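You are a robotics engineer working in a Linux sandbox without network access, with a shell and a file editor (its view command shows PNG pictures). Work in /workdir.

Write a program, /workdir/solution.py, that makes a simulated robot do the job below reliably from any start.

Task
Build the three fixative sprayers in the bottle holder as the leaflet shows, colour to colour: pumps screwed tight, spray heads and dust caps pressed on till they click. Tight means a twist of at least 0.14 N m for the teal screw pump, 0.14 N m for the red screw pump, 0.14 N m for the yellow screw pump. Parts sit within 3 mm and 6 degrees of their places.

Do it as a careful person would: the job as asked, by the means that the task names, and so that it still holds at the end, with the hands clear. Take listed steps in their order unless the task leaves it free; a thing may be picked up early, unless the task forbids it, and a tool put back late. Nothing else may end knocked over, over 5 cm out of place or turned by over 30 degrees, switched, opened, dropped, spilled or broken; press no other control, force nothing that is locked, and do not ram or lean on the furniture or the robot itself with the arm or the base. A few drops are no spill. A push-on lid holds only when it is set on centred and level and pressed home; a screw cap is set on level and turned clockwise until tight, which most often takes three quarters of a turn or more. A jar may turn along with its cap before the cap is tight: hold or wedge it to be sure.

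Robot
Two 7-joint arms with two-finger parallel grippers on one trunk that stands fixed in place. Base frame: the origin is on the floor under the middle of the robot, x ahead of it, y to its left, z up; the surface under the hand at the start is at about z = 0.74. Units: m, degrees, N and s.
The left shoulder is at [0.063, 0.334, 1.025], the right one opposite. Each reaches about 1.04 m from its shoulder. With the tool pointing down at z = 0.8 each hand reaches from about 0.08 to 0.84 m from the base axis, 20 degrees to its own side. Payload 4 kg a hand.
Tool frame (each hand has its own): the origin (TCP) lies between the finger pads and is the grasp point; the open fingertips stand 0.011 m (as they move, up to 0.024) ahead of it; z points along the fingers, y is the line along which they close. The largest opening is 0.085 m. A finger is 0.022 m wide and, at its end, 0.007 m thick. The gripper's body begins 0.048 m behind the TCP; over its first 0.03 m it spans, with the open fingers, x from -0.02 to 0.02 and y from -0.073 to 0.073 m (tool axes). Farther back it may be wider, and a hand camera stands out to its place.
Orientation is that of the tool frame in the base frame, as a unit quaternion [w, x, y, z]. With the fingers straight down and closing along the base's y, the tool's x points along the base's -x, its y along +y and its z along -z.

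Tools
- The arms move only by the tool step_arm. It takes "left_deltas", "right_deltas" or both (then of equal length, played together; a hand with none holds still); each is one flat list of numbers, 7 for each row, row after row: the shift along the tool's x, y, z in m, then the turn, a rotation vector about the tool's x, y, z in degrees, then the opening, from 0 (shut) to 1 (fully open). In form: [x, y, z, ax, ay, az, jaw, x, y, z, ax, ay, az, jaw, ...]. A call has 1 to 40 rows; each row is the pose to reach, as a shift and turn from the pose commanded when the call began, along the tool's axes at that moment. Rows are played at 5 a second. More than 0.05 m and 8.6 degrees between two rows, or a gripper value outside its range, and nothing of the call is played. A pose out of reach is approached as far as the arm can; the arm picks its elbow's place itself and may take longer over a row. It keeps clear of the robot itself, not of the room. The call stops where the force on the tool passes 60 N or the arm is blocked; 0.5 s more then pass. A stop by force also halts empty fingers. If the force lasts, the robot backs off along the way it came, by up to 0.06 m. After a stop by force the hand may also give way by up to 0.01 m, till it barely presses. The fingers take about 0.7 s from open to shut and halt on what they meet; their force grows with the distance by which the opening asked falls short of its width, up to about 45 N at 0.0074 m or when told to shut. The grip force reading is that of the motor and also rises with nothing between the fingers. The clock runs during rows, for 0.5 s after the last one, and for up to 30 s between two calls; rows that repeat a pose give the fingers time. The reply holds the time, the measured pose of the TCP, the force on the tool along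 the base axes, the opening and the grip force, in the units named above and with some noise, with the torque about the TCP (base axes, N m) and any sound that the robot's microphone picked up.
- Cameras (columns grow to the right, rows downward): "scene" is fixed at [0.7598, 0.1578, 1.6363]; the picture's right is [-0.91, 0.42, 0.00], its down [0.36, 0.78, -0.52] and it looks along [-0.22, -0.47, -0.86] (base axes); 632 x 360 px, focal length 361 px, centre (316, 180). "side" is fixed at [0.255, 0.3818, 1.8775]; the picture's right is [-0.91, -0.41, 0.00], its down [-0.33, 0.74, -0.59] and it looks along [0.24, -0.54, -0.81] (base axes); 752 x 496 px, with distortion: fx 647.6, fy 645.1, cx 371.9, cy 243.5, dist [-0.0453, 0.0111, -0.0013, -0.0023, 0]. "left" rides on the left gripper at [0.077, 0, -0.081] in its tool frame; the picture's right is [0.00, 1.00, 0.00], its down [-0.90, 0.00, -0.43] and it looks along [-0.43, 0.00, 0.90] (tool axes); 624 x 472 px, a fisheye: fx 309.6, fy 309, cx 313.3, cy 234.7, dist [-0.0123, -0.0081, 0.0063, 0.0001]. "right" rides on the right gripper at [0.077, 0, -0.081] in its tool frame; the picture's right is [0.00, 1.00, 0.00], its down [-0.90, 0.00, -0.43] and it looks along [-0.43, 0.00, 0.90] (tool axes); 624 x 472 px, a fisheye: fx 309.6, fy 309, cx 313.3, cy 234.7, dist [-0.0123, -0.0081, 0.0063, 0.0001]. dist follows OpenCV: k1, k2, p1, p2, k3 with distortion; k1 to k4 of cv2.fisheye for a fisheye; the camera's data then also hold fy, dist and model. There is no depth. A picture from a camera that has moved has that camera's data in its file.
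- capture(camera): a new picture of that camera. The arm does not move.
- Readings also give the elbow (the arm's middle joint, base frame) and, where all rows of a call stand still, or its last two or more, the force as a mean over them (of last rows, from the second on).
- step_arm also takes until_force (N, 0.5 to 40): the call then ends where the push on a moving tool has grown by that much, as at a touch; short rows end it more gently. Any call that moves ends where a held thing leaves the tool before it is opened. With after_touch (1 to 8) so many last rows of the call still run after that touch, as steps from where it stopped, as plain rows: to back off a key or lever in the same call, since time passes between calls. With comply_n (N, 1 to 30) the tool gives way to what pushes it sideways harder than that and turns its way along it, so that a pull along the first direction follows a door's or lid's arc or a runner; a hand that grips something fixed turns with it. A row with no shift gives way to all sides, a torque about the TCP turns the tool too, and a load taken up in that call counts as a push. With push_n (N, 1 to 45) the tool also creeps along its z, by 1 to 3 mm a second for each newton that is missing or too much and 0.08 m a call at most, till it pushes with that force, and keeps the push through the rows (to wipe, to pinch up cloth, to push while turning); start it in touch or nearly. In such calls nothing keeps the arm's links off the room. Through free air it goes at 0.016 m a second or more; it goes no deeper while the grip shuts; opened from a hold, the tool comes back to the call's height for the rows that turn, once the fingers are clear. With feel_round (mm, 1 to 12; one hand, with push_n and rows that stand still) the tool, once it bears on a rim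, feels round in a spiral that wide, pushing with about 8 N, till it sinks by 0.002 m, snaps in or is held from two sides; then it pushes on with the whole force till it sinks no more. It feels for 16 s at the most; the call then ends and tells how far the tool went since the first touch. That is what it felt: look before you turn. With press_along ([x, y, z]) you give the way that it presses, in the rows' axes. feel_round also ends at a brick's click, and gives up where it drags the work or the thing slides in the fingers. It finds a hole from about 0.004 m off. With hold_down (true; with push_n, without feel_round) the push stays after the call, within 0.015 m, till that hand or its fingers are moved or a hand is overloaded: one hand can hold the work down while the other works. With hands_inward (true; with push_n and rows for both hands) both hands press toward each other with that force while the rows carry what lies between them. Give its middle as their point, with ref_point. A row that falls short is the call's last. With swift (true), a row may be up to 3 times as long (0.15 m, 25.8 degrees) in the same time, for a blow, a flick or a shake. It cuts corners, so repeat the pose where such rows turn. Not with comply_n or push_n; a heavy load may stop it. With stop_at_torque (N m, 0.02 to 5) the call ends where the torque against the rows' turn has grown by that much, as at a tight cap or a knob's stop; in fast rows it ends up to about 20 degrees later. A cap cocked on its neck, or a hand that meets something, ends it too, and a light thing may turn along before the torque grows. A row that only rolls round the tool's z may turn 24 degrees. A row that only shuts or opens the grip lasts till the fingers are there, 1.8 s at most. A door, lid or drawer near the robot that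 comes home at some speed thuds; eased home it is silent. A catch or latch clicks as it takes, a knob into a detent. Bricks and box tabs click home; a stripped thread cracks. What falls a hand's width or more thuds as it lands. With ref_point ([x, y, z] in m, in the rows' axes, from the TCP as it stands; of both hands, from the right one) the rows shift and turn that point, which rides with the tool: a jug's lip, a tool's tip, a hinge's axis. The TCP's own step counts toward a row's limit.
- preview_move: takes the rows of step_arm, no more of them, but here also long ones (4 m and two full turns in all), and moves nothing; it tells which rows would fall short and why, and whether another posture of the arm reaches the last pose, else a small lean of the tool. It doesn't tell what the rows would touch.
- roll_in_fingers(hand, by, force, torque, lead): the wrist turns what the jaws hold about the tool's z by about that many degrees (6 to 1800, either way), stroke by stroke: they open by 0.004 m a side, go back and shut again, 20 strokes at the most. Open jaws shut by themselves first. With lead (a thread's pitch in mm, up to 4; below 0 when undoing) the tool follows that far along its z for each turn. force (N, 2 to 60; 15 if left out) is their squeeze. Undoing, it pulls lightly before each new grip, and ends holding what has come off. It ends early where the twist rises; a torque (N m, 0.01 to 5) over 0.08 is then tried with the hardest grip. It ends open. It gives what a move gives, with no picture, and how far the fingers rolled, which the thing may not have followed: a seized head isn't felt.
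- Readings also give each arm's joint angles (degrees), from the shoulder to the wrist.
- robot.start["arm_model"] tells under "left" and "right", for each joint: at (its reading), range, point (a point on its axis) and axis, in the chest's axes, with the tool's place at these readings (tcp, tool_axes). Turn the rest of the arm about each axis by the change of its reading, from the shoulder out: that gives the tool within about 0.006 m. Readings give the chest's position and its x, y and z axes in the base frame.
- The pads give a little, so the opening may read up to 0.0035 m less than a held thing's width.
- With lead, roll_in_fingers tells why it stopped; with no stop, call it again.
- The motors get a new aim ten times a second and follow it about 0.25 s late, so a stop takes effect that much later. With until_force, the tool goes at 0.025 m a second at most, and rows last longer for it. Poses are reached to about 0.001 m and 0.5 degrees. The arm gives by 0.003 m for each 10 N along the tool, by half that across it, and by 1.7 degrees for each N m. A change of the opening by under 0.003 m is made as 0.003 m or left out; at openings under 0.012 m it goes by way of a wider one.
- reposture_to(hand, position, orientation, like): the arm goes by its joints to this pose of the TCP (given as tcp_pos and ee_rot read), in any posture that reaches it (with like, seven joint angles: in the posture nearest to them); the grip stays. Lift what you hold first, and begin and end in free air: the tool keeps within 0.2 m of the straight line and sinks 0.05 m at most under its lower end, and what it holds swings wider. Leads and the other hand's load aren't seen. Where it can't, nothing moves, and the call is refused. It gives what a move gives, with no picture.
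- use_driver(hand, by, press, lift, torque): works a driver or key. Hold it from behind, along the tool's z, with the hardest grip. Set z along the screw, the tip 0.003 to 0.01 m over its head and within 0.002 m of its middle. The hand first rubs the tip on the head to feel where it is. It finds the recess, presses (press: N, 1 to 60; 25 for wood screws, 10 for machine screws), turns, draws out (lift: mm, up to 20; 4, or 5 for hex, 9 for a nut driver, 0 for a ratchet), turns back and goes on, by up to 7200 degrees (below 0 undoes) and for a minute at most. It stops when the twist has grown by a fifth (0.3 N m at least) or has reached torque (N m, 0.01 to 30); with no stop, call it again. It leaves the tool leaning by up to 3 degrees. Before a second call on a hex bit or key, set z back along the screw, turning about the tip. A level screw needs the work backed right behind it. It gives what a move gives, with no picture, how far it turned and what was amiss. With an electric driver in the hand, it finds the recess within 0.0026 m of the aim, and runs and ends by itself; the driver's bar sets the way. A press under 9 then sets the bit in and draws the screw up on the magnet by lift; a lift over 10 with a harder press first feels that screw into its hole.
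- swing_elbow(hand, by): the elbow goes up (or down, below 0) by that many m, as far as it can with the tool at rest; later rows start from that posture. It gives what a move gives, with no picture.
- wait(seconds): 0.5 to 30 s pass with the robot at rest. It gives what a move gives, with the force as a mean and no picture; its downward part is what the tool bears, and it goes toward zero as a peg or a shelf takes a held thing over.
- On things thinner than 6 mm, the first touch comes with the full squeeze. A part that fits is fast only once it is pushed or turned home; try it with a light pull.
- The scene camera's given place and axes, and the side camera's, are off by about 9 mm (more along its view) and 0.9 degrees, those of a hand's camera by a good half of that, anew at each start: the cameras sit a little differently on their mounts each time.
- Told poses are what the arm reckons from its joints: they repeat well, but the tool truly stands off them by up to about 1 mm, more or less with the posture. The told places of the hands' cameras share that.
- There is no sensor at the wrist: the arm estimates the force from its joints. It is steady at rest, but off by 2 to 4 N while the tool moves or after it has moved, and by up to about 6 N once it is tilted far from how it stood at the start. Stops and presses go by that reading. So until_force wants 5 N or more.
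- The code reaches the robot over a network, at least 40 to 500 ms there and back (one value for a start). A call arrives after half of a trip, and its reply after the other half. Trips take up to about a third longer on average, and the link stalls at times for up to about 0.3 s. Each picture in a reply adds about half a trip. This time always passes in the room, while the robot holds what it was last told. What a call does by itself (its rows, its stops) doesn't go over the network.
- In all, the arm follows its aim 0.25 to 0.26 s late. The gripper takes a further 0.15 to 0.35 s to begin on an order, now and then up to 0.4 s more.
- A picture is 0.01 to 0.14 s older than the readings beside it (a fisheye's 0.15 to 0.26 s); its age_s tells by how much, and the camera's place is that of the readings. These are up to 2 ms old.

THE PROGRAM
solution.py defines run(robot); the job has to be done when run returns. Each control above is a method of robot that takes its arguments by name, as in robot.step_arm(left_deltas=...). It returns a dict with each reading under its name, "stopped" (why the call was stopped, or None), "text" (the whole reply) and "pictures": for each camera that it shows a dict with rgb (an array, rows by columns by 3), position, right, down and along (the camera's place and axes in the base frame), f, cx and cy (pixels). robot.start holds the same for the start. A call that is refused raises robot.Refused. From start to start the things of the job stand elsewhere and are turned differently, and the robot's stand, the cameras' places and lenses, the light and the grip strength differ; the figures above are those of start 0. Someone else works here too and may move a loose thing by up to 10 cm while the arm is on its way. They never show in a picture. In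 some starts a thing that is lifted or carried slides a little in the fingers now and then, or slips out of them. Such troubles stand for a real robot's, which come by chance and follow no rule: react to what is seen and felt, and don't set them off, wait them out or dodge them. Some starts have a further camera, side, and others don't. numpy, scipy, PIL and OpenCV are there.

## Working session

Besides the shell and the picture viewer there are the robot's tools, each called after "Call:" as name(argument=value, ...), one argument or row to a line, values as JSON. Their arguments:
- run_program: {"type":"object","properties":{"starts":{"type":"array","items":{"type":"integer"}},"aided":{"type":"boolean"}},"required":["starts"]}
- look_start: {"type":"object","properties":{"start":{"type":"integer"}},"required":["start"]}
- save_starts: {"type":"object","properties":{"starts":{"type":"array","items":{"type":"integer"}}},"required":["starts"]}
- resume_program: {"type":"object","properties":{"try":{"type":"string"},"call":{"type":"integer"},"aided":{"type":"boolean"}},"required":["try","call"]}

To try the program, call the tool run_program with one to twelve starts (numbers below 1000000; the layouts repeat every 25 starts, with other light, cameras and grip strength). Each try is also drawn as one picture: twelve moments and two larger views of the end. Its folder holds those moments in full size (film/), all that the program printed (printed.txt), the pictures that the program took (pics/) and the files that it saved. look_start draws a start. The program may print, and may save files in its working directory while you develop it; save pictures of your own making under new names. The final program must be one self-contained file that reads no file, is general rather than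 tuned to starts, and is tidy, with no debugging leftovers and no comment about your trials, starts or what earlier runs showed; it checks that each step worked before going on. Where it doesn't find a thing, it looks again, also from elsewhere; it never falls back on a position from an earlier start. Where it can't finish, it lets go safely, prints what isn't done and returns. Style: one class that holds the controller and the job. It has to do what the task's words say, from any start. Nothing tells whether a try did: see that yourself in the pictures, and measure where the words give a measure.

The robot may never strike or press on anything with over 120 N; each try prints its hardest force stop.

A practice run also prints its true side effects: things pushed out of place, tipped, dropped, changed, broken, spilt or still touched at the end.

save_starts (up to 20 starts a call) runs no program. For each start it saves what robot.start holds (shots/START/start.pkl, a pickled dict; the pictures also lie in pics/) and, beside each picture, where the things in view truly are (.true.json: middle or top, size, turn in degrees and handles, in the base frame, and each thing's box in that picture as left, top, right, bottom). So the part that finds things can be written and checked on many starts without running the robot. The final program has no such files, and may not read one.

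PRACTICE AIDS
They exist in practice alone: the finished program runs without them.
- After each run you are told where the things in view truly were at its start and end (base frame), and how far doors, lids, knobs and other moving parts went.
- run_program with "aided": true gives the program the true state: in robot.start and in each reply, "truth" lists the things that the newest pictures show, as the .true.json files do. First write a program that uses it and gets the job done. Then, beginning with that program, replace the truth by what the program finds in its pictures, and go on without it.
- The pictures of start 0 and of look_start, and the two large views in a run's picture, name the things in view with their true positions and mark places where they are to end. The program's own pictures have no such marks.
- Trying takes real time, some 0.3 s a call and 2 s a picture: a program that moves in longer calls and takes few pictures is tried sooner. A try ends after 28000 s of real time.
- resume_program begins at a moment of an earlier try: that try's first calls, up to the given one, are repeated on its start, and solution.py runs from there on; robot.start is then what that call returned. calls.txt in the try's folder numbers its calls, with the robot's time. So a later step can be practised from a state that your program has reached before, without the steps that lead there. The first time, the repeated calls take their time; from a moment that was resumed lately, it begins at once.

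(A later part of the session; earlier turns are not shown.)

```bash
cd /workdir && cat src/c_vision.py
```

```text
    # ------------------------------------------------------------------ pictures

    def look(self):
        """Takes a picture with the working hand's camera."""
        picture = self.robot.capture(camera='right')['pictures']['right']
        return self.make_view(picture, *self.pose(), self.width())

    def make_view(self, picture, place, turn, width):
        view = SimpleNamespace(
            told_origin=np.array(picture['position']),
            told_axes=np.array([picture['right'], picture['down'], picture['along']]),
            focal=np.array([picture['f'], picture['fy']]), middle=np.array([picture['cx'], picture['cy']]),
            lens=picture['dist'], rgb=cv2.GaussianBlur(picture['rgb'].astype(np.float32), (0, 0), 0.6))
        self.apply_mount(view)
        rows, columns = np.indices(view.rgb.shape[:2])
        view.free = view.lit = np.hypot(columns - view.middle[0], rows - view.middle[1]) < picture['f']
        centres, radii = self.hand_spheres(width)
        ahead = centres[:, 2] > -0.095
        self.cover(view, place + centres[ahead] @ turn.T, radii[ahead] + 0.004)
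        self.read_colours(view)
        return view

    def cover(self, view, centres, radii):
        """Marks the pixels that some spheres hide."""
        free = view.free.astype(np.uint8)
        sizes = view.focal[0] * radii / np.linalg.norm(centres - view.origin, axis=1)
        for pixel, size in zip(self.project(view, centres), sizes):
            cv2.circle(free, (int(pixel[0]), int(pixel[1])), int(size), 0, -1)
        view.free = free > 0

    def apply_mount(self, view):
        view.origin = view.told_origin + self.mount[:3] @ view.told_axes
        view.axes = Rotation.from_rotvec(self.mount[3:]).as_matrix().T @ view.told_axes

    def read_colours(self, view):
        """Turns a picture into evidence per surface; the wooden table gives the white balance."""
        log = np.log(view.rgb + 8)
        redness, blueness = log[..., 0] - log[..., 1], log[..., 2] - log[..., 1]
        if self.table_tint is None:
            table = view.free & (view.rgb[..., 1] > 50) & (redness - blueness > 0.1)
            self.table_tint = np.median(redness[table]), np.median(blueness[table])
        redness, blueness = redness - self.table_tint[0], blueness - self.table_tint[1]
        off_wood = redness + 0.7 * blueness
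        cool = ramp(-off_wood, 0.08, 0.25)
        neutral = ramp(np.abs(off_wood), 0.2, 0.1)
        view.evidence = np.stack([
            cool * ramp(blueness, -0.15, 0.0) * ramp(-redness, 0.15, 0.3),
            ramp(off_wood, 0.15, 0.4),
            cool * ramp(-blueness, 0.12, 0.3),
            neutral * ramp(blueness - redness, 0.06, 0.2) * ramp(view.rgb[..., 1], 35, 60),
            -log.mean(axis=-1),
            neutral * ramp(redness - blueness, 0.05, 0.25)], axis=-1).astype(np.float32)

    @staticmethod
    def project(view, points):
        local = (points - view.origin) @ view.axes.T
        radius = np.hypot(local[..., 0], local[..., 1]) + 1e-12
        angle = np.arctan2(radius, local[..., 2])
        bent = angle * np.polyval([*view.lens[3::-1], 1.0], np.minimum(angle, 1.3) ** 2)
        return local[..., :2] * (bent / radius)[..., None] * view.focal + view.middle

    @staticmethod
    def in_sight(view, pixels):
        """Which pixels lie in the picture and are not covered by the fingers."""
        height, width = view.free.shape
        column, row = pixels[..., 0].astype(int), pixels[..., 1].astype(int)
        inside = (column > 2) & (column < width - 3) & (row > 2) & (row < height - 3)
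        return inside & view.free[row.clip(0, height - 1), column.clip(0, width - 1)]

    @staticmethod
    def sample(image, pixels):
        return cv2.remap(image, pixels.astype(np.float32), None, cv2.INTER_LINEAR,
                         borderMode=cv2.BORDER_REPLICATE)

    def behind_leaflet(self, points, eye):
        if self.leaflet is None:
            return np.zeros(points.shape[:-1], bool)
        sheet = self.leaflet.axes @ about(1, LEAFLET_LEAN - 90)
        points, eye = (points - self.leaflet.centre) @ sheet, (eye - self.leaflet.centre) @ sheet
        crossing = eye[1] + (points[..., 1] - eye[1]) * eye[2] / np.maximum(eye[2] - points[..., 2], 1e-6)
        return (points[..., 2] < 0) & (np.abs(crossing) < LEAFLET_HALF_WIDTH)

    def plan_view(self, views, height, farthest=np.inf):
        """The evidence of several pictures laid onto a level plane and averaged."""
        points = np.dstack([self.grid, np.full(self.grid.shape[:2], height)])
        total, count = 0.0, 0.0
        for view in views:
            pixels = self.project(view, points)
            distance = np.linalg.norm(points - view.origin, axis=-1)
            seen = self.in_sight(view, pixels) & ~self.behind_leaflet(points, view.origin) & (distance < farthest)
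            weight = (seen * (0.3 / distance) ** 2).astype(np.float32)[..., None]
            total, count = total + weight * self.sample(view.evidence, pixels), count + weight
        return total / np.maximum(count, 0.3)

    # ------------------------------------------------------------------ outlines

    @staticmethod
    def ring(centre, radius, surface, count=24):
        """A level circle: points, tangents, outward directions and the surface inside."""
        out = about(2, np.arange(count) * 360 / count)[:, :, 0]
        return centre + radius * out, np.cross(UP, out), out, np.full(count, surface)

    @staticmethod
    def rectangle(centre, half, surface, spacing, axes=np.eye(3)):
        """The border of a rectangle in the plane of the first two axes, in the form of `ring`."""
        sides = []
        for across, along in ((0, 1), (1, 0)):
            count = max(2, int(2 * half[along] / spacing))
            steps = ((np.arange(count) + 0.5) / count * 2 - 1)[:, None] * half[along] * axes[:, along]
            for out in (axes[:, across], -axes[:, across]):
                sides.append((centre + half[across] * out + 0.9 * steps, np.tile(axes[:, along], (count, 1)),
                              np.tile(out, (count, 1)), np.full(count, surface)))
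        return tuple(np.concatenate(column) for column in zip(*sides))

    def fixture(self, kind, centre, yaw, slots=None):
        """The holder, the pump stand or the leaflet: its edges, and boxes that enclose it."""
        level = np.eye(3)
        if kind == 'holder':
            edges = []
            for y, colour in zip(SOCKET_PITCH * np.array([1, 0, -1]), slots):
                edges += [self.ring([0, y, 0], SOCKET_RADIUS, DARK, 40),
                          self.rectangle([LABEL_OFFSET, y, 0], LABEL_HALF, colour, 0.004)]
            boxes = [((0, 0, -0.015), (0.04, 0.13, 0.015), level), ((0, 0, -0.026), (0.01, 0.15, 0.004), level)]
        elif kind == 'stand':
            edges = [self.rectangle(np.zeros(3), RAIL_HALF, WOOD, 0.005)]
            edges += [self.ring([x, 0, 0], 0.006, DARK, 8) for x in (-0.055, 0, 0.055)]
            boxes = [((0, 0, -0.046), (*RAIL_HALF, 0.046), level), ((0, 0, -0.088), (0.085, 0.04, 0.004), level)]
        else:
            sheet = about(1, LEAFLET_LEAN - 90)
            edges = [self.rectangle(0.148 * sheet[:, 0], (0.148, LEAFLET_HALF_WIDTH), WHITE, 0.008, sheet)]
            edges = [tuple(column[edges[0][0][:, 2] < 0.1] for column in edges[0])]
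            boxes = [(sheet @ [0.148, 0, -0.03], (0.156, LEAFLET_HALF_WIDTH, 0.03), sheet),
                     ((0.15, 0, 0.08), (0.05, LEAFLET_HALF_WIDTH, 0.09), level)]
        return SimpleNamespace(kind=kind, centre=np.array(centre, float), axes=about(2, yaw), slots=slots,
                               edges=tuple(np.concatenate(column) for column in zip(*edges)), boxes=boxes)

    @staticmethod
    def part(kind, colour, centre, axis):
        return SimpleNamespace(kind=kind, colour=colour, profile=PROFILES[kind], centre=np.array(centre, float),
                               axes=frame_along(unit(axis)), match=0.0)

    def seat(self, kind, colour, raised=0.0):
        """A part as it sits in its sprayer, on what stands there already."""
        if kind == 'bottle' or colour not in self.sprayers:
            socket = SOCKET_PITCH * (1 - self.holder.slots.index(colour))
            place = self.holder.centre + socket * self.holder.axes[:, 1]
        else:
            place = self.sprayers[colour].centre
        return self.part(kind, colour, [*place[:2], self.holder.centre[2] + SEAT[kind] + raised], UP)

    def sprayer(self, kind, colour, raised=0.0):
        """The outside of a sprayer whose topmost part is of the given kind."""
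        top, profile = self.seat(kind, colour, raised), list(PROFILES['bottle'][1:])
        for upper in ORDER[1:ORDER.index(kind) + 1]:
            shift = SEAT[upper] - SEAT['bottle'] + raised * (upper == kind)
            pieces = [(low + shift, high + shift, radius, surface)
                      for low, high, radius, surface in PROFILES[upper] if high > 0]
            profile = [(low, min(high, pieces[0][0]), radius, surface)
                       for low, high, radius, surface in profile if low < pieces[0][0]] + pieces
        top.profile, top.centre[2] = profile, self.holder.centre[2] + SEAT['bottle'] + raised * (kind == 'bottle')
        return top

    def outline(self, thing, eye):
        """The edges of a thing that show from a place: points, tangents, outward directions, surfaces."""
        if thing.kind not in PROFILES:
            points, tangents, outward, surfaces = thing.edges
            return thing.centre + points @ thing.axes.T, tangents @ thing.axes.T, outward @ thing.axes.T, surfaces
        axis = thing.axes[:, 2]
        height = (eye - thing.centre) @ axis
        aside = eye - thing.centre - height * axis + 1e-6 * thing.axes[:, 0]
        axes = np.column_stack([unit(aside), np.cross(axis, unit(aside)), axis])
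        points, tangents, outward, surfaces = self.part_outline(thing, np.linalg.norm(aside), height)
        return (thing.centre + points @ axes.T, tangents @ axes.T, outward @ axes.T,
                np.where(surfaces == OWN, thing.colour, surfaces))

    def part_outline(self, part, aside, height):
        """A part's outline in its own frame, seen from (aside, 0, height)."""
        eye, profile, pieces = np.array([aside, 0, height]), part.profile, []
        for index, (low, high, radius, _) in enumerate(profile):
            limb = np.degrees(np.arccos(min(1.0, radius / aside)))
            count = int((high - low) * np.sin(np.arctan2(aside, abs(height))) / 0.0025 + 0.5) if limb > 0 else 0
            along = (low + (np.arange(count) + 0.5) / max(count, 1) * (high - low))[:, None] * UP
            for out in about(2, [limb, -limb])[:, :, 0]:
                pieces.append((radius * out + along, 0 * along + UP, 0 * along + out, index))
            turns = np.linspace(-177, 183, 8 if radius < 0.005 else 32, endpoint=False)
            for end, sign in ((low, -1), (high, 1)):
                face_shows = sign * (height - end) > 0
                out = about(2, turns[(np.abs(turns) > limb) == face_shows])[:, :, 0]
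                pieces.append((radius * out + end * UP, np.cross(UP, out), out + sign * UP, index))
        points, tangents, outward = (np.concatenate([piece[i] for piece in pieces]) for i in range(3))
        owner = np.concatenate([np.full(len(piece[0]), piece[3]) for piece in pieces])
        low, high, radius, surface = np.array(profile).T
        normal = unit(np.cross(tangents, points - eye))
        normal *= np.sign(np.sum(normal * outward, axis=1))[:, None]
        # An edge shows where the ray just inside it meets its own piece first, and the ray just
        # outside meets another surface or nothing.
        ray = (points + np.array([-0.0001, 0.0005])[:, None, None] * normal - eye)[:, :, None]
        ends = np.sort([(low - height) / (ray[..., 2] + 1e-9), (high - height) / (ray[..., 2] + 1e-9)], axis=0)
        nearest = np.clip(-aside * ray[..., 0] / (ray[..., 0] ** 2 + ray[..., 1] ** 2), *ends)
        hits = np.hypot(aside + nearest * ray[..., 0], nearest * ray[..., 1]) < radius
        first = np.where(hits, np.abs(height - (low + high) / 2), np.inf).argmin(axis=-1)
        keep = (first[0] == owner) & ~(hits[1].any(axis=-1) & (surface[first[1]] == surface[owner]))
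        edges = [(points[keep], tangents[keep], normal[keep], surface[owner][keep].astype(int))]
        if part.kind == 'bottle' and height - high[-1] > 0.5 * aside:
            edges.append(self.ring(high[-1] * UP, BORES['bottle'], DARK, 32))
        return tuple(np.concatenate(column) for column in zip(*edges))

    def find_edges(self, view, thing, reach):
        """Searches the picture across each point of a thing's outline, up to `reach` pixels.

        Gives the points, how their pixels move across the edge per metre, the gaps to the edges
        found (pixels) and the contrast there (0 to 1).
        """
        points, tangents, outward, surfaces = self.outline(thing, view.origin)
        pixels = self.project(view, points[:, None] + 1e-4 * np.vstack([np.zeros(3), np.eye(3)]))
        seen = self.in_sight(view, pixels[:, 0])
        if seen.sum() < 4:
            return np.zeros((0, 3)), np.zeros((0, 3)), np.zeros(0), np.zeros(0)
        slope = (pixels[seen, 1:] - pixels[seen, :1]) / 1e-4
        across = unit(np.einsum('nij,ni->nj', slope, tangents[seen]))[:, ::-1] * [1, -1]
        across *= np.sign(np.einsum('nij,ni,nj->n', slope, outward[seen], across))[:, None]
        offsets = np.arange(-reach - 2.5, reach + 2.6, 0.5)
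        lines = pixels[seen, :1] + offsets[:, None] * across[:, None]
        rows = np.arange(len(lines))
        evidence, rgb = self.sample(view.evidence, lines)[rows, :, surfaces[seen]], self.sample(view.rgb, lines)
        step, change = (ndimage.correlate1d(values, np.array([1, 1, 1, 0, 0, 0, -1, -1, -1]) / 3, axis=1)[:, 4:-4]
                        for values in (evidence, np.log(rgb + 8)))
        step = np.where(surfaces[seen, None] == PALE, np.linalg.norm(change, axis=-1), step)
        slopes = np.linalg.norm(rgb[:, 2:] - rgb[:, :-2], axis=-1)[:, 3:-3]
        offsets = offsets[4:-4]
        strength = np.clip(step, 0, 0.5) * np.sqrt(slopes) * np.exp(-0.5 * (offsets / reach) ** 2)
        best = strength[:, 1:-1].argmax(axis=1) + 1
        best = np.clip(best + np.stack([slopes[rows, best + i] for i in (-1, 0, 1)]).argmax(axis=0) - 1,
                       1, len(offsets) - 2)
        before, peak, after = (slopes[rows, best + i] for i in (-1, 0, 1))
        gaps = offsets[best] + 0.25 * np.clip((after - before) / np.maximum(2 * peak - before - after, 1e-6), -1, 1)
        return points[seen], np.einsum('nij,nj->ni', slope, across), gaps, ramp(step[rows, best], 0.05, 0.35)

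    def fit(self, thing, views, spread, frame=np.eye(3), reaches=(6, 3, 2), mount_spread=None):
        """Moves a thing's model onto its edges in the pictures.

        `spread` is how far it may be off: three shifts (m) and three turns (degrees) in `frame`.
        With `mount_spread` the camera's place on the hand is corrected as well.
        """
        to_radians = np.array([1, 1, 1, *np.radians([1, 1, 1])])
        spread = np.concatenate([to_radians * six for six in (spread, mount_spread) if six])
        moved = np.zeros(len(spread))
        for reach in reaches:
            rows, gaps, contrasts = [], [], []
            for view in views:
                points, slope, gap, contrast = self.find_edges(view, thing, reach)
                columns = [slope @ frame, np.cross(points - thing.centre, slope) @ frame]
                if mount_spread:
                    columns += [-slope @ view.axes.T, -np.cross(points - view.origin, slope) @ view.axes.T]
                rows.append(np.hstack(columns) * spread)
                gaps.append(gap)
                contrasts.append(contrast)
            rows, gaps, contrasts = np.vstack(rows), np.concatenate(gaps), np.concatenate(contrasts)
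            step = np.zeros(len(spread))
            for scale in np.geomspace(reach, max(0.4, reach / 6), 6):
                weighted = rows.T * contrasts / (1 + ((gaps - rows @ step) / scale) ** 2)
                step = np.linalg.solve(weighted @ rows + np.eye(len(spread)), weighted @ gaps - moved)
            moved += step
            step = step * spread
            thing.centre = thing.centre + frame @ step[:3]
            thing.axes = Rotation.from_rotvec(frame @ step[3:6]).as_matrix() @ thing.axes
            if mount_spread:
                self.mount = self.mount + step[6:]
                for view in views:
                    self.apply_mount(view)
        thing.match = self.match(thing, views)
        return thing

    def match(self, thing, views, tolerance=1.3):
        """The share of a thing's outline that the pictures confirm; the poorer pictures count less."""
        shares, weights = [], []
        for view in views:
            points, _, gaps, contrast = self.find_edges(view, thing, 2 * tolerance)
            if len(points) >= 16:
                shares.append(np.mean(contrast * ramp(np.abs(gaps), 1.5 * tolerance, 0.7 * tolerance)))
                weights.append(len(points) / np.linalg.norm(thing.centre - view.origin) ** 2)
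        if not shares:
            return 0.0
        weights = np.array(weights) * (np.array(shares) + 0.15)
        return float(np.average(shares, weights=weights))

    def hollowness(self, part, end, views):
        """How much more vivid than its middle the rim of an end (1, -1) of a head or cap is, if that end shows."""
        (_, half, radius, _), bore, ratios = part.profile[0], BORES[part.kind], []
        outward, circle = end * part.axes[:, 2], about(2, np.arange(0, 360, 15))[:, :, 0] @ part.axes.T
        radii = np.concatenate([np.linspace(0.1, 0.7, 4) * bore, np.linspace(bore - 0.0005, radius, 6)])
        for view in views:
            face = self.fit(copy(part), [view], (0.001, 0.001, 0.001, 2, 2, 2), reaches=(3, 2)).centre + half * outward
            pixels = self.project(view, face + radii[:, None, None] * circle)
            if angle_between(view.origin - face, outward) < 65 and self.in_sight(view, pixels).all():
                vivid = np.ptp(self.sample(view.rgb, pixels), axis=-1) + 3
                rim = vivid[4:, circle[:, 2] < 0.3].max(axis=0)
                ratios.append(np.median(rim) / np.percentile(vivid[:4], 20))
        return max(ratios, default=1.12)

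    # ------------------------------------------------------------------ finding things

    def match_patches(self, plan, patches, yaws):
        """The best place and yaw for a pattern of rectangles (surface, middle, half size, weight)."""
        reach = int(max(np.hypot(*(np.abs(middle) + half)) for _, middle, half, _ in patches) / self.cell) + 1
        offsets = self.cell * np.dstack(np.mgrid[-reach:reach + 1, -reach:reach + 1])
        best = (-np.inf, None, None)
        for yaw in yaws:
            local, kernels = offsets @ about(2, yaw)[:2, :2], {}
            for surface, middle, half, weight in patches:
                inside = ramp(np.abs(local - middle) - half, self.cell / 2, -self.cell / 2).prod(axis=-1)
                kernels[surface] = kernels.get(surface, 0) + weight * inside / inside.sum()
            score = sum(cv2.filter2D(plan[..., surface], -1, kernel, borderType=cv2.BORDER_CONSTANT)
                        for surface, kernel in kernels.items())
            index = np.unravel_index(score.argmax(), score.shape)
            if score[index] > best[0]:
                best = (score[index], self.grid[index], yaw)
        return best

    def find_holder(self, views):
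        """Finds the holder by its row of three coloured labels."""
        height = self.table + HOLDER_HEIGHT
        plan, options = self.plan_view(views, height), []
        for slots in permutations(range(3)):
            patches = [(colour, (LABEL_OFFSET + x, y), LABEL_HALF, weight)
                       for y, colour in zip(SOCKET_PITCH * np.array([1, 0, -1]), slots)
                       for x, weight in ((0, 1 / 3), (0.02, -1 / 6), (-0.025, -1 / 6))]
            options.append((*self.match_patches(plan, patches, range(-20, 21, 4)), slots))
        score, place, yaw, slots = max(options, key=lambda option: option[0])
        return self.fixture('holder', [*place, height], yaw, slots) if score > 0.2 else None

    def calibrate(self, views):
        """Fits the holder's place and the camera's mount together, and takes the table's height from it."""
        self.fit(self.holder, views, (0.01, 0.01, 0.003, 0.01, 0.01, 3), reaches=(12, 8, 5, 3, 2, 2),
                 mount_spread=(0.006, 0.006, 0.006, 0.6, 0.6, 0.6))
        self.table = self.holder.centre[2] - HOLDER_HEIGHT

    def find_stand(self, views):
        height = self.table + STAND_HEIGHT
        patches = [(WOOD, (0, 0), RAIL_HALF, 1.0)]
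        patches += [(WOOD, (0, y), (0.085, 0.01), -0.3) for y in (-0.034, 0.034)]
        patches += [(WOOD, (x, 0), (0.01, 0.022), -0.2) for x in (-0.097, 0.097)]
        plan, options = self.plan_view(views, height), []
        for _ in range(3):
            _, place, yaw = self.match_patches(plan, patches, range(-90, 90, 6))
            stand = self.fixture('stand', [*place, height], yaw)
            options.append(self.fit(stand, views, (0.01, 0.01, 0.001, 0.01, 0.01, 5), reaches=(8, 4, 2)))
            plan[np.linalg.norm(self.grid - place, axis=-1) < 0.08] = 0
        stand = max(options, key=lambda option: option.match)
        return stand if stand.match > 0.3 else None

    def find_leaflet(self, views):
        height = self.table + 0.006
        patches = [(WHITE, (0.02, 0), (0.02, LEAFLET_HALF_WIDTH), 1.0), (WHITE, (-0.02, 0), (0.02, 0.24), -1.0)]
        patches += [(WHITE, (0.01, y), (0.01, 0.02), -0.15) for y in (-0.235, 0.235)]
        score, place, yaw = self.match_patches(self.plan_view(views, height), patches, range(-45, 46, 3))
        leaflet = self.fixture('leaflet', [*place, height], yaw)
        self.fit(leaflet, views, (0.01, 0.02, 0.001, 0.01, 0.01, 3), reaches=(10, 5, 2))
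        return leaflet if score > 0.25 else None
```

```bash
cd /workdir && ls runs/025_start6 | head; cat seg.sh; cat sm.py | head -60; for r in 025_start6 025_start9; do ./seg.sh $r 0 9999 200 | grep -E "pn45|pn12|^>screw" | awk '{if ($1==">screw") printf "\n"; else printf "%s:%s ", $4,$8}' | cut -c1-900; echo; done
```

```text
calls.txt
dev.txt
film
film.png
pics
pics.pkl
printed.txt
solution.py
#!/bin/bash
# seg.sh run from to [width]
awk -v a=$2 -v b=$3 '{ if (match($0,/^ *#[0-9]+/)) { s=substr($0,RSTART,RLENGTH); gsub(/[ #]/,"",s); n=s+0 } if (n>=a && n<=b) print }' runs/$1/dev.txt | sed -E "s/^ +//; s/np\.float64//g; s/ q \[[^]]*\]//; s/\{'until_force': ([0-9]+)\}/uf\1/; s/\{'push_n': ([0-9]+), 'stop_at_torque': [0-9.]+\}/pn\1/; s/ \(right hand\): the force on the tool changed.*/ force/; s/, / /g; s/  +/ /g" | cut -c1-${4:-170}
"""sm.py RUN : compact event summary"""
import sys,glob,re
for d in sorted(glob.glob(f'runs/{sys.argv[1]}*'),key=lambda d:int(d.split('start')[1])):
    out=[];cur=''
    for l in open(d+'/dev.txt'):
        s=l.strip()
        m=re.match(r'#(\d+)',s)
        if m: n=m.group(1)
        if s.startswith('>fit_part'):
            k=s.split()[1:]; cur=f'{k[0][0]}{k[1]}@{n}:'; out.append(cur)
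        elif not out: continue
        elif s.startswith('<plan'): out[-1]+=' NOPLAN' if 'None' in s[:12] else ('' if s.endswith('True') else ' reloc')+(' gap'+re.search(r'gap (\S+)',s).group(1) if float(re.search(r'gap (\S+)',s).group(1))<0.005 else '')
        elif s.startswith('<confirm None'): out[-1]+=' GONE'
        elif s.startswith('<take False'): out[-1]+=' take!'
        elif s.startswith('<examine'): out[-1]+=' ex'+s[9]
        elif s.startswith('FORCED'): out[-1]+=' FORCED#'+n
        elif s.startswith('<search'): out[-1]+=' search'+s[8]
        elif s.startswith('<measure_hold False'): out[-1]+=' HOLD?'
        elif s.startswith('<lower_in False'): out[-1]+=' LOWER!'
        elif s.startswith('<press_on False'): out[-1]+=' PRESS!'
        elif s.startswith('<insert False'): out[-1]+=' ins!'
        elif s.startswith('<stroke'): out[-1]+=' %.2f'%float(re.sub(r'[^-\d.]','',s[8:].replace('np.float64',''))[:6]) if hard else '.'
        elif s.startswith('>stroke'): hard='45' in s
        elif s.startswith('<screw False'): out[-1]+=' SCREW!'
        elif s.startswith('<press_from'): out[-1]+=' above'+s.split()[1][0]
        elif s.startswith('<inspect'): out[-1]+='+' if 'True' in s else '-'
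        elif s.startswith(('>make_room','>let_go','>turn_over')) : out[-1]+=' '+s.split()[0].upper()
        elif 'left the tool' in s or 'held thing' in s: out[-1]+=' SLIP#'+n
        elif m and ' repo ' in s: out[-1]+=' repo'
        elif m and 'snap' in s: out[-1]+=' snap'
        elif m and re.search('thud|crack',s): out[-1]+=' '+re.search('thud|crack',s).group(0)+'#'+n
        elif s.startswith('Traceback'): out[-1]+=' CRASH'
    print(d.split('/')[-1],' | '.join(out))

pn12:0.892] pn12:0.8906] pn12:0.8891] pn12:0.888] pn12:0.887] pn12:0.8866] pn12:0.8866] pn12:0.8866] pn45:0.8862] pn45:0.8862] pn45:0.8862] pn45:0.8861] pn45:0.8862] pn45:0.8863] 
pn12:0.892] pn12:0.8906] pn12:0.8903] pn12:0.889] pn12:0.8878] pn12:0.8868] pn12:0.8868] pn12:0.8867] pn45:0.8864] pn45:0.8864] pn45:0.8864] pn45:0.8862] pn45:0.8865] pn45:0.8865] pn45:0.8869] pn45:0.8866] pn45:0.8864] pn45:0.8862] pn45:0.8862] pn45:0.8861] 
pn12:0.8916] pn12:0.8904] pn12:0.8894] pn12:0.8882] pn12:0.8867] pn12:0.8866] pn12:0.8869] pn12:0.8868] pn45:0.8862] pn45:0.8861] pn45:0.8861] pn45:0.8861] pn45:0.8861] pn45:0.8864] 


pn12:0.8925] pn12:0.891] pn12:0.8906] pn12:0.8891] pn12:0.8878] pn12:0.8875] pn12:0.8876] pn12:0.8877] pn45:0.8871] 
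pn12:0.8927] pn12:0.8913] pn12:0.8902] pn12:0.8888] pn12:0.8881] pn12:0.8873] pn12:0.8875] pn12:0.8869] pn12:0.8872] pn12:0.8871] pn12:0.8873] pn45:0.8872] 
pn12:0.8924] pn12:0.8911] pn12:0.8901] pn12:0.8886] pn12:0.8874] pn12:0.8871] pn12:0.8871] pn12:0.8872] pn12:0.8874] pn12:0.8869] pn12:0.8871] pn12:0.887] pn45:0.8869] pn45:0.8869] pn45:0.8869] pn45:0.8868] pn45:0.8868] pn45:0.887] 
```

```bash
cd /workdir && ./seg.sh 025_start11 42 160 220 | grep -v "^#.* step" | cut -c1-220 | head -80;  ./seg.sh 025_start14 57 116 220 | cut -c1-170 | head -30
```

```text
#42 PIC 15
top bottle0 m 0.90 rise 0.0 socket off [0.7 0.3 0. ] b[ 650 -205 804]t0
<inspect True 
<fit_part True 
>fit_part bottle 1
>plan bottle1 [ 0.7686 -0.1695 0.7935] ax [-0. -0. 1.] m 0.65 | err [-0.4 0.5 -2. ] tilt 0/0
<plan pose [ 0.7658 -0.1703 0.8223] z [ 0.25 0.07 -0.97] x [0.93 0.25 0.26] w 0.039 open 0.057 gap 0.040 True 
>take
#44 PIC 16
>confirm bottle1 [ 0.7686 -0.1695 0.7935] ax [-0. -0. 1.] m 0.65 | err [-0.4 0.5 -2. ] tilt 0/0 .
<confirm bottle1 [ 0.7688 -0.1705 0.7936] ax [-0. -0. 1.] m 0.67 | err [-0.2 -0.5 -1.9] tilt 0/0 
<take True 
FORCED ('bottle' 1) [ 0.6696 -0.266 0.8865]
<fit_part False 
>fit_part bottle 1
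>search ('bottle' 1)
#54 PIC 17
#56 PIC 18
#58 PIC 19
#60 PIC 20
#62 PIC 21
>find_parts [5] [1]
<find_parts None []
>inspect bottle 1
#64 PIC 22
top bottle1 m 0.10 rise 9.1 socket off [0.9 0.3 9.1] b[ 672 -265 826]t0
#67 PIC 23
top bottle1 m 0.09 rise -3.6 socket off [-0.9 0.1 -3.6] b[ 672 -265 826]t0
<inspect False 
#69 PIC 24
#71 PIC 25
#73 PIC 26
#75 PIC 27
#77 PIC 28
#79 PIC 29
#81 PIC 30
#83 PIC 31
#85 PIC 32
>find_parts [14] [1]
<find_parts None []
#88 PIC 33
#90 PIC 34
#92 PIC 35
#94 PIC 36
#96 PIC 37
#98 PIC 38
#100 PIC 39
#102 PIC 40
#104 PIC 41
>find_parts [23] [4]
<find_parts None ['pump1 [ 0.5547 -0.4344 0.7532] ax [-0.39 -0.92 0.03] m 0.94 | err [-1.4 -0.1 -0.6] tilt 89/88' 'head1 [ 0.8334 -0.0369 0.7461] ax [-0. -0. 1.] m 0.99 | err [-0.6 0.1 -1.9] tilt 0/0' 'cap1 [ 0.7557 -0.4
<search False 
<fit_part False 
>fit_part bottle 1
>search ('bottle' 1)
#107 PIC 42
#109 PIC 43
#111 PIC 44
#113 PIC 45
#115 PIC 46
>find_parts [5] [4]
<find_parts None ['pump1 [ 0.5544 -0.4343 0.7531] ax [-0.39 -0.92 0.02] m 0.92 | err [-1.7 0. -0.6] tilt 89/88' 'head1 [ 0.833 -0.0383 0.7473] ax [-0. -0. 1.] m 0.97 | err [-1. -1.3 -0.7] tilt 0/0' 'cap1 [ 0.7556 -0.4596
>inspect bottle 1
#117 PIC 47
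top bottle1 m 0.11 rise 9.4 socket off [ 0.3 -0.1 9.4] b[ 672 -265 826]t0
#120 PIC 48
top bottle1 m 0.09 rise -3.7 socket off [-0.5 -0.2 -3.7] b[ 672 -265 826]t0
<inspect False 
#122 PIC 49
#124 PIC 50
#126 PIC 51
#128 PIC 52
#130 PIC 53
#132 PIC 54
#134 PIC 55
#136 PIC 56
#138 PIC 57
>find_parts [14] [4]
<find_parts None ['pump1 [ 0.5544 -0.4342 0.753 ] ax [-0.39 -0.92 0.02] m 0.95 | err [-1.6 0.1 -0.6] tilt 89/88' 'head1 [ 0.8333 -0.037 0.746 ] ax [-0. 0. 1.] m 0.99 | err [-0.7 0. -2. ] tilt 0/0' 'cap1 [ 0.7555 -0.4595 
#141 PIC 58
#57 PIC 18
top bottle1 m 0.87 rise 0.3 socket off [0.1 0.7 0.3] b[ 600 -289 804]t0
<inspect True 
<fit_part True 
>fit_part bottle 2
>plan bottle2 [ 0.495 -0.2857 0.7947] ax [0. 0. 1.] m 0.73 | err [-2. -0.7 -0.8] tilt 0/0
<plan pose [ 0.495 -0.2857 0.8238] z [-0. -0. -1.] x [ 0.99 0.13 -0. ] w 0.039 open 0.057 gap 0.040 True 
>take
#58 step 21 133.4 [0.4955 -0.2855 0.9037] F [1.2 0.1 0.2] Tz -0.02 w 0.0581 
#59 PIC 19
>confirm bottle2 [ 0.495 -0.2857 0.7947] ax [0. 0. 1.] m 0.73 | err [-2. -0.7 -0.8] tilt 0/0 .
<confirm bottle2 [ 0.4957 -0.2857 0.7948] ax [0. 0. 1.] m 0.73 | err [-1.3 -0.7 -0.7] tilt 0/0 
#60 step 16 uf8 137.7 [0.4954 -0.2856 0.8314] F [0.9 1.2 0.6] Tz 0.13 w 0.0581 
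#61 step 3 uf8 139.0 [0.4954 -0.2858 0.8237] F [0.2 0.7 0.4] Tz -0.15 w 0.0581 
#62 step 4 141.5 [0.4954 -0.2859 0.8239] F [0.3 0.5 0.5] Tz -0.15 w 0.0389 
#63 step 4 143.0 [0.4957 -0.2857 0.8301] F [0.4 1.9 -1.3] Tz -0.1 w 0.0389 
#64 step 8 145.3 [0.4959 -0.2854 0.9101] F [1.8 1.1 -1.3] Tz -0.12 w 0.0389 
<take True 
#65 step 4 146.8 [0.5292 -0.3152 0.8998] F [2.0 0.5 -1.5] Tz -0.07 w 0.0389 
FORCED ('bottle' 2) [ 0.5292 -0.3152 0.8998]
#66 step 4 148.9 [0.5291 -0.3154 0.9] F [1.6 0.3 -0.5] Tz -0.04 w 0.054 
#67 step 4 151.0 [0.5291 -0.3154 0.9] F [0.6 1.3 -0.9] Tz -0.02 w 0.0341 ['heard: thud thud']
<fit_part False 
>fit_part bottle 2
>search ('bottle' 2)
#68 step 16 155.7 [0.5294 -0.3842 0.9434] F [0.9 0.9 -1.2] Tz -0.1 w 0.0852 
#69 PIC 20
#70 step 17 160.2 [0.5124 -0.3151 0.9554] F [1.8 0.7 -0.3] Tz -0.04 w 0.0852 
#71 PIC 21
#72 step 17 164.6 [0.529 -0.2477 0.9429] F [0.8 1.3 -0.3] Tz -0.19 w 0.0852 
```

```bash
cd /workdir && ./seg.sh 025_start11 0 9999 220 | grep -E "PIC|top bottle1|thud|<find_parts|fit_part" | cut -c1-110 | awk '/PIC/{p=$0;next} {print p" :: "$0}' | sed -n 1,70p; cat pv.py off.py
```

```text
#27 PIC 12 :: <find_parts None 
#27 PIC 12 :: >fit_part bottle 0
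#42 PIC 15 :: <fit_part True 
#42 PIC 15 :: >fit_part bottle 1
#44 PIC 16 :: <fit_part False 
#44 PIC 16 :: >fit_part bottle 1
#62 PIC 21 :: <find_parts None []
#64 PIC 22 :: top bottle1 m 0.10 rise 9.1 socket off [0.9 0.3 9.1] b[ 672 -265 826]t0
#67 PIC 23 :: top bottle1 m 0.09 rise -3.6 socket off [-0.9 0.1 -3.6] b[ 672 -265 826]t0
#85 PIC 32 :: <find_parts None []
#104 PIC 41 :: <find_parts None ['pump1 [ 0.5547 -0.4344 0.7532] ax [-0.39 -0.92 0.03] m 0.94 | err [-1.4 -0.1 -0.6] tilt 89/
#104 PIC 41 :: <fit_part False 
#104 PIC 41 :: >fit_part bottle 1
#115 PIC 46 :: <find_parts None ['pump1 [ 0.5544 -0.4343 0.7531] ax [-0.39 -0.92 0.02] m 0.92 | err [-1.7 0. -0.6] tilt 89/88
#117 PIC 47 :: top bottle1 m 0.11 rise 9.4 socket off [ 0.3 -0.1 9.4] b[ 672 -265 826]t0
#120 PIC 48 :: top bottle1 m 0.09 rise -3.7 socket off [-0.5 -0.2 -3.7] b[ 672 -265 826]t0
#138 PIC 57 :: <find_parts None ['pump1 [ 0.5544 -0.4342 0.753 ] ax [-0.39 -0.92 0.02] m 0.95 | err [-1.6 0.1 -0.6] tilt 89/8
#157 PIC 66 :: <find_parts None ['pump1 [ 0.5546 -0.4343 0.7532] ax [-0.39 -0.92 0.03] m 0.94 | err [-1.5 0.1 -0.6] tilt 89/8
#157 PIC 66 :: <fit_part False 
#157 PIC 66 :: >fit_part bottle 1
#168 PIC 71 :: <find_parts None ['pump1 [ 0.5544 -0.4344 0.7532] ax [-0.39 -0.92 0.03] m 0.92 | err [-1.7 -0. -0.5] tilt 89/8
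#170 PIC 72 :: top bottle1 m 0.10 rise 9.0 socket off [0.6 0.1 9. ] b[ 672 -265 826]t0
#173 PIC 73 :: top bottle1 m 0.09 rise 9.1 socket off [0.7 0.2 9.1] b[ 672 -265 826]t0
#191 PIC 82 :: <find_parts None ['pump1 [ 0.5545 -0.4343 0.7531] ax [-0.39 -0.92 0.01] m 0.95 | err [-1.5 0. -0.3] tilt 89/88
#210 PIC 91 :: <find_parts None ['pump1 [ 0.5545 -0.4343 0.7533] ax [-0.39 -0.92 0.02] m 0.95 | err [-1.5 0. -0.4] tilt 89/88
#210 PIC 91 :: <fit_part False 
#210 PIC 91 :: >fit_part bottle 1
#221 PIC 96 :: <find_parts None ['pump1 [ 0.5543 -0.4344 0.7531] ax [-0.39 -0.92 0.03] m 0.93 | err [-1.8 -0.1 -0.8] tilt 88/
#223 PIC 97 :: top bottle1 m 0.10 rise 9.9 socket off [ 0.3 -0.2 9.9] b[ 672 -265 826]t0
#226 PIC 98 :: top bottle1 m 0.09 rise -2.9 socket off [-0.5 -0.3 -2.9] b[ 672 -265 826]t0
#244 PIC 107 :: <find_parts None ['pump1 [ 0.5546 -0.4342 0.7532] ax [-0.39 -0.92 0.01] m 0.95 | err [-1.4 0.1 -0.2] tilt 89/8
#263 PIC 116 :: <find_parts None ['pump1 [ 0.5546 -0.4343 0.7531] ax [-0.39 -0.92 0.02] m 0.95 | err [-1.5 0. -0.6] tilt 89/88
#263 PIC 116 :: <fit_part False 
#263 PIC 116 :: >fit_part bottle 2
#278 PIC 119 :: <fit_part True 
#278 PIC 119 :: >fit_part bottle 1
#289 PIC 124 :: <find_parts None ['pump1 [ 0.5545 -0.4344 0.7531] ax [-0.39 -0.92 0.03] m 0.92 | err [-1.6 -0. -0.8] tilt 88/8
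#291 PIC 125 :: top bottle1 m 0.11 rise 9.7 socket off [ 0.5 -0. 9.7] b[ 672 -265 826]t0
#294 PIC 126 :: top bottle1 m 0.09 rise -3.3 socket off [-0.6 0. -3.3] b[ 672 -265 826]t0
#312 PIC 135 :: <find_parts None ['pump1 [ 0.5545 -0.4343 0.7529] ax [-0.39 -0.92 0.02] m 0.94 | err [-1.5 0.1 -0.7] tilt 89/8
#331 PIC 144 :: <find_parts None ['pump1 [ 0.5547 -0.4343 0.7532] ax [-0.39 -0.92 0.03] m 0.95 | err [-1.4 0. -0.7] tilt 88/88
#331 PIC 144 :: <fit_part False 
#331 PIC 144 :: >fit_part bottle 1
#342 PIC 149 :: <find_parts None ['pump1 [ 0.5544 -0.4344 0.7533] ax [-0.39 -0.92 0.03] m 0.91 | err [-1.8 -0. -0.6] tilt 88/8
#344 PIC 150 :: top bottle1 m 0.09 rise 9.8 socket off [ 0.4 -0.2 9.8] b[ 672 -265 826]t0
#347 PIC 151 :: top bottle1 m 0.10 rise -3.9 socket off [-0.6 -0.1 -3.9] b[ 672 -265 826]t0
#365 PIC 160 :: <find_parts None ['pump1 [ 0.5546 -0.4343 0.7534] ax [-0.39 -0.92 0.02] m 0.94 | err [-1.4 0. -0.2] tilt 89/88
#384 PIC 169 :: <find_parts None ['pump1 [ 0.5546 -0.4343 0.7533] ax [-0.39 -0.92 0.03] m 0.93 | err [-1.5 0. -0.6] tilt 88/88
#384 PIC 169 :: <fit_part False 
#384 PIC 169 :: >fit_part bottle 1
#395 PIC 174 :: <find_parts None ['pump1 [ 0.5544 -0.4344 0.7531] ax [-0.39 -0.92 0.03] m 0.93 | err [-1.7 0. -0.7] tilt 88/88
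#397 PIC 175 :: top bottle1 m 0.11 rise 10.1 socket off [ 0.3 -0.2 10.1] b[ 672 -265 826]t0
#400 PIC 176 :: top bottle1 m 0.09 rise -3.4 socket off [-0.4 -0.1 -3.4] b[ 672 -265 826]t0
#418 PIC 185 :: <find_parts None ['pump1 [ 0.5545 -0.4342 0.7532] ax [-0.39 -0.92 0.03] m 0.95 | err [-1.6 0.1 -0.6] tilt 89/8
#437 PIC 194 :: <find_parts None ['pump1 [ 0.5546 -0.4343 0.7533] ax [-0.39 -0.92 0.03] m 0.96 | err [-1.5 0.1 -0.5] tilt 89/8
#437 PIC 194 :: <fit_part False 
#437 PIC 194 :: >fit_part bottle 1
#448 PIC 199 :: <find_parts None ['pump1 [ 0.5543 -0.4343 0.7531] ax [-0.39 -0.92 0.03] m 0.92 | err [-1.8 0. -0.9] tilt 88/88
#450 PIC 200 :: top bottle1 m 0.11 rise 9.1 socket off [0.9 0.3 9.1] b[ 672 -265 826]t0
#453 PIC 201 :: top bottle1 m 0.09 rise -3.1 socket off [-0.7 0.1 -3.1] b[ 672 -265 826]t0
#471 PIC 210 :: <find_parts None ['pump1 [ 0.5545 -0.4343 0.7531] ax [-0.39 -0.92 0.03] m 0.94 | err [-1.6 0. -0.7] tilt 88/88
#490 PIC 219 :: <find_parts None ['pump1 [ 0.5546 -0.4344 0.7534] ax [-0.39 -0.92 0.03] m 0.95 | err [-1.5 -0.1 -0.4] tilt 88/
#490 PIC 219 :: <fit_part False 
#490 PIC 219 :: >fit_part bottle 1
#501 PIC 224 :: <find_parts None ['pump1 [ 0.5545 -0.4343 0.753 ] ax [-0.39 -0.92 0.03] m 0.92 | err [-1.6 0. -1. ] tilt 88/88
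#503 PIC 225 :: top bottle1 m 0.10 rise 9.3 socket off [ 0.5 -0. 9.3] b[ 672 -265 826]t0
#506 PIC 226 :: top bottle1 m 0.09 rise -2.6 socket off [-0.7 -0.2 -2.6] b[ 672 -265 826]t0
#524 PIC 235 :: <find_parts None ['pump1 [ 0.5545 -0.4344 0.7528] ax [-0.39 -0.92 0.02] m 0.95 | err [-1.6 -0. -0.9] tilt 89/8
#543 PIC 244 :: <find_parts None ['pump1 [ 0.5547 -0.4343 0.753 ] ax [-0.39 -0.92 0.03] m 0.95 | err [-1.4 -0. -0.8] tilt 89/8
#543 PIC 244 :: <fit_part False 
"""pv.py run idx... : montage of pictures with held outline"""
from off import *
def load(run):
    P=pickle.load(open(f'runs/{run}/pics.pkl','rb'))
    for p in P: p['rgb']=cv2.imdecode(p['rgb'],1)
    b=SprayerBuilder(Fake(int(run.split('start')[-1]))); mkview(b,P[0]); b.mount=P[-1]['mount']
    return b,P
def pose(p): r=p['read']; return np.array(r['right_tcp_pos']),q2R(r['right_ee_rot'])
if __name__=='__main__':
    b,P=load(sys.argv[1]); ims=[]
    for i in sys.argv[2:]:
        p=P[int(i)]; v=mkview(b,p); im=draw(b,v,[b.carried(p['held'],*pose(p))] if p['held'] else [],1); cv2.putText(im,i,(5,20),0,.7,(255,255,255)); ims.append(im)
    save('m1.png',M(ims,min(3,len(ims))))
"""offline harness"""
import pickle,glob,numpy as np,cv2,time,os,sys
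np.set_printoptions(precision=3,suppress=True,linewidth=200)
src=''.join(open(f).read() for f in sorted(glob.glob('/workdir/src/[a-y]_*.py')))
if not os.path.exists('/workdir/core.py') or open('/workdir/core.py').read()!=src: open(f'/workdir/core{os.getpid()}','w').write(src); os.replace(f'/workdir/core{os.getpid()}','/workdir/core.py')
from core import *
def q2R(q): return Rotation.from_quat([q[1],q[2],q[3],q[0]]).as_matrix()
class Fake:
    def __init__(s,n): s.start=pickle.load(open(f'/workdir/shots/{n%25}/start.pkl','rb'))
def mkview(b,p):
    r=p['read']; return b.make_view(p,np.array(r['right_tcp_pos']),q2R(r['right_ee_rot']),r['right_width'])
def setup(run):
    L=pickle.load(open(run+'/log.pkl','rb')); b=SprayerBuilder(Fake(int(run.split('start')[-1])))
    th={t['name']:t for p in L for t in (p['truth'] or [])}
    return b,L,th
def draw(b,view,things,scale=2,im=None):
    if im is None: im=cv2.resize(view.rgb.clip(0,255).astype(np.uint8),None,fx=scale,fy=scale,interpolation=cv2.INTER_CUBIC)
    for t in things:
        if t is None: continue
        P=b.outline(t,view.origin)[0]
        for u,v in (b.project(view,P)+.5)*scale-.5:
            if 0<u<im.shape[1] and 0<v<im.shape[0]: cv2.circle(im,(int(round(u)),int(round(v))),1 if scale>2 else 0,(255,0,255) if scale>2 else (0,0,255),-1)
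    return im
def save(f,im): cv2.imwrite(f,np.ascontiguousarray(np.clip(im,0,255).astype(np.uint8)[...,::-1]))
def M(ims,cols):
    ims=list(ims)+[ims[0]*0]*(-len(ims)%cols)
    return np.vstack([np.hstack(ims[i:i+cols]) for i in range(0,len(ims),cols)])
NAME={'bottle':'small %s bottle','pump':'%s screw pump','head':'%s spray head','cap':'%s dust cap'}
ALL=[(k,c) for k in PROFILES for c in range(3)]
def tcentre(p): return p.centre+p.axes[:,2]*{'bottle':0.0005,'pump':-0.03075}.get(p.kind,0)
def world(run):
    b,L,th=setup(run); V=[mkview(b,p) for p in L]
    b.holder=b.find_holder(V[:9]); b.calibrate(V); b.stand=b.find_stand(V); b.leaflet=b.find_leaflet(V); return b,V,th
RUNS=sorted(glob.glob('runs/018_*'),key=lambda r:int(r.split('start')[1]))
```

```bash
cd /workdir && python3 pv.py 025_start11 17 18 19 20 22 23; ./seg.sh 025_start11 540 9999 220 | grep -E "top bottle|thud|FORCED|force$" | cut -c1-160 | head -20
```

```text
#552 step 12 uf6 1288.3 [0.5108 -0.0076 0.7736] F [-1.3 3.0 1.0] Tz 0.2 w 0.008 stopped in row 12 force
#573 step 22 uf6 1345.1 [0.6345 -0.1967 0.8717] F [-1.6 0.9 -1.2] Tz 0.26 w 0.0288 stopped in row 20 force
#575 step 6 uf6 1347.8 [0.6364 -0.198 0.8665] F [0.4 1.3 1.3] Tz 0.19 w 0.0288 stopped in row 4 force
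#577 step 5 uf6 1350.1 [0.6333 -0.1962 0.866] F [-2.7 3.4 -1.4] Tz 0.14 w 0.0288 stopped in row 3 force
FORCED ('pump' 2) [ 0.5951 -0.6666 0.9408]
#660 step 4 1528.2 [0.5953 -0.6662 0.9409] F [0.0 1.6 0.5] Tz -0.06 w 0.044 ['heard: thud']
#689 step 23 uf6 1603.4 [0.637 -0.3874 0.8671] F [-0.9 1.9 -1.0] Tz -0.05 w 0.0288 stopped in row 23 force
FORCED ('head' 0) [ 0.6966 -0.1895 0.9392]
#767 step 4 1769.6 [0.6968 -0.1897 0.9392] F [-0.2 4.0 -0.3] Tz -0.08 w 0.03 ['heard: thud']
#807 step 4 1848.2 [0.6265 -0.1928 0.8843] F [-1.3 2.9 -1.5] Tz 0.06 w 0.0328 ['heard: thud']
FORCED ('cap' 2) [ 0.5996 -0.1748 0.9408]
#938 step 4 2094.6 [0.5996 -0.1748 0.9408] F [1.5 2.0 -0.4] Tz 0.06 w 0.0392 ['heard: thud']
```

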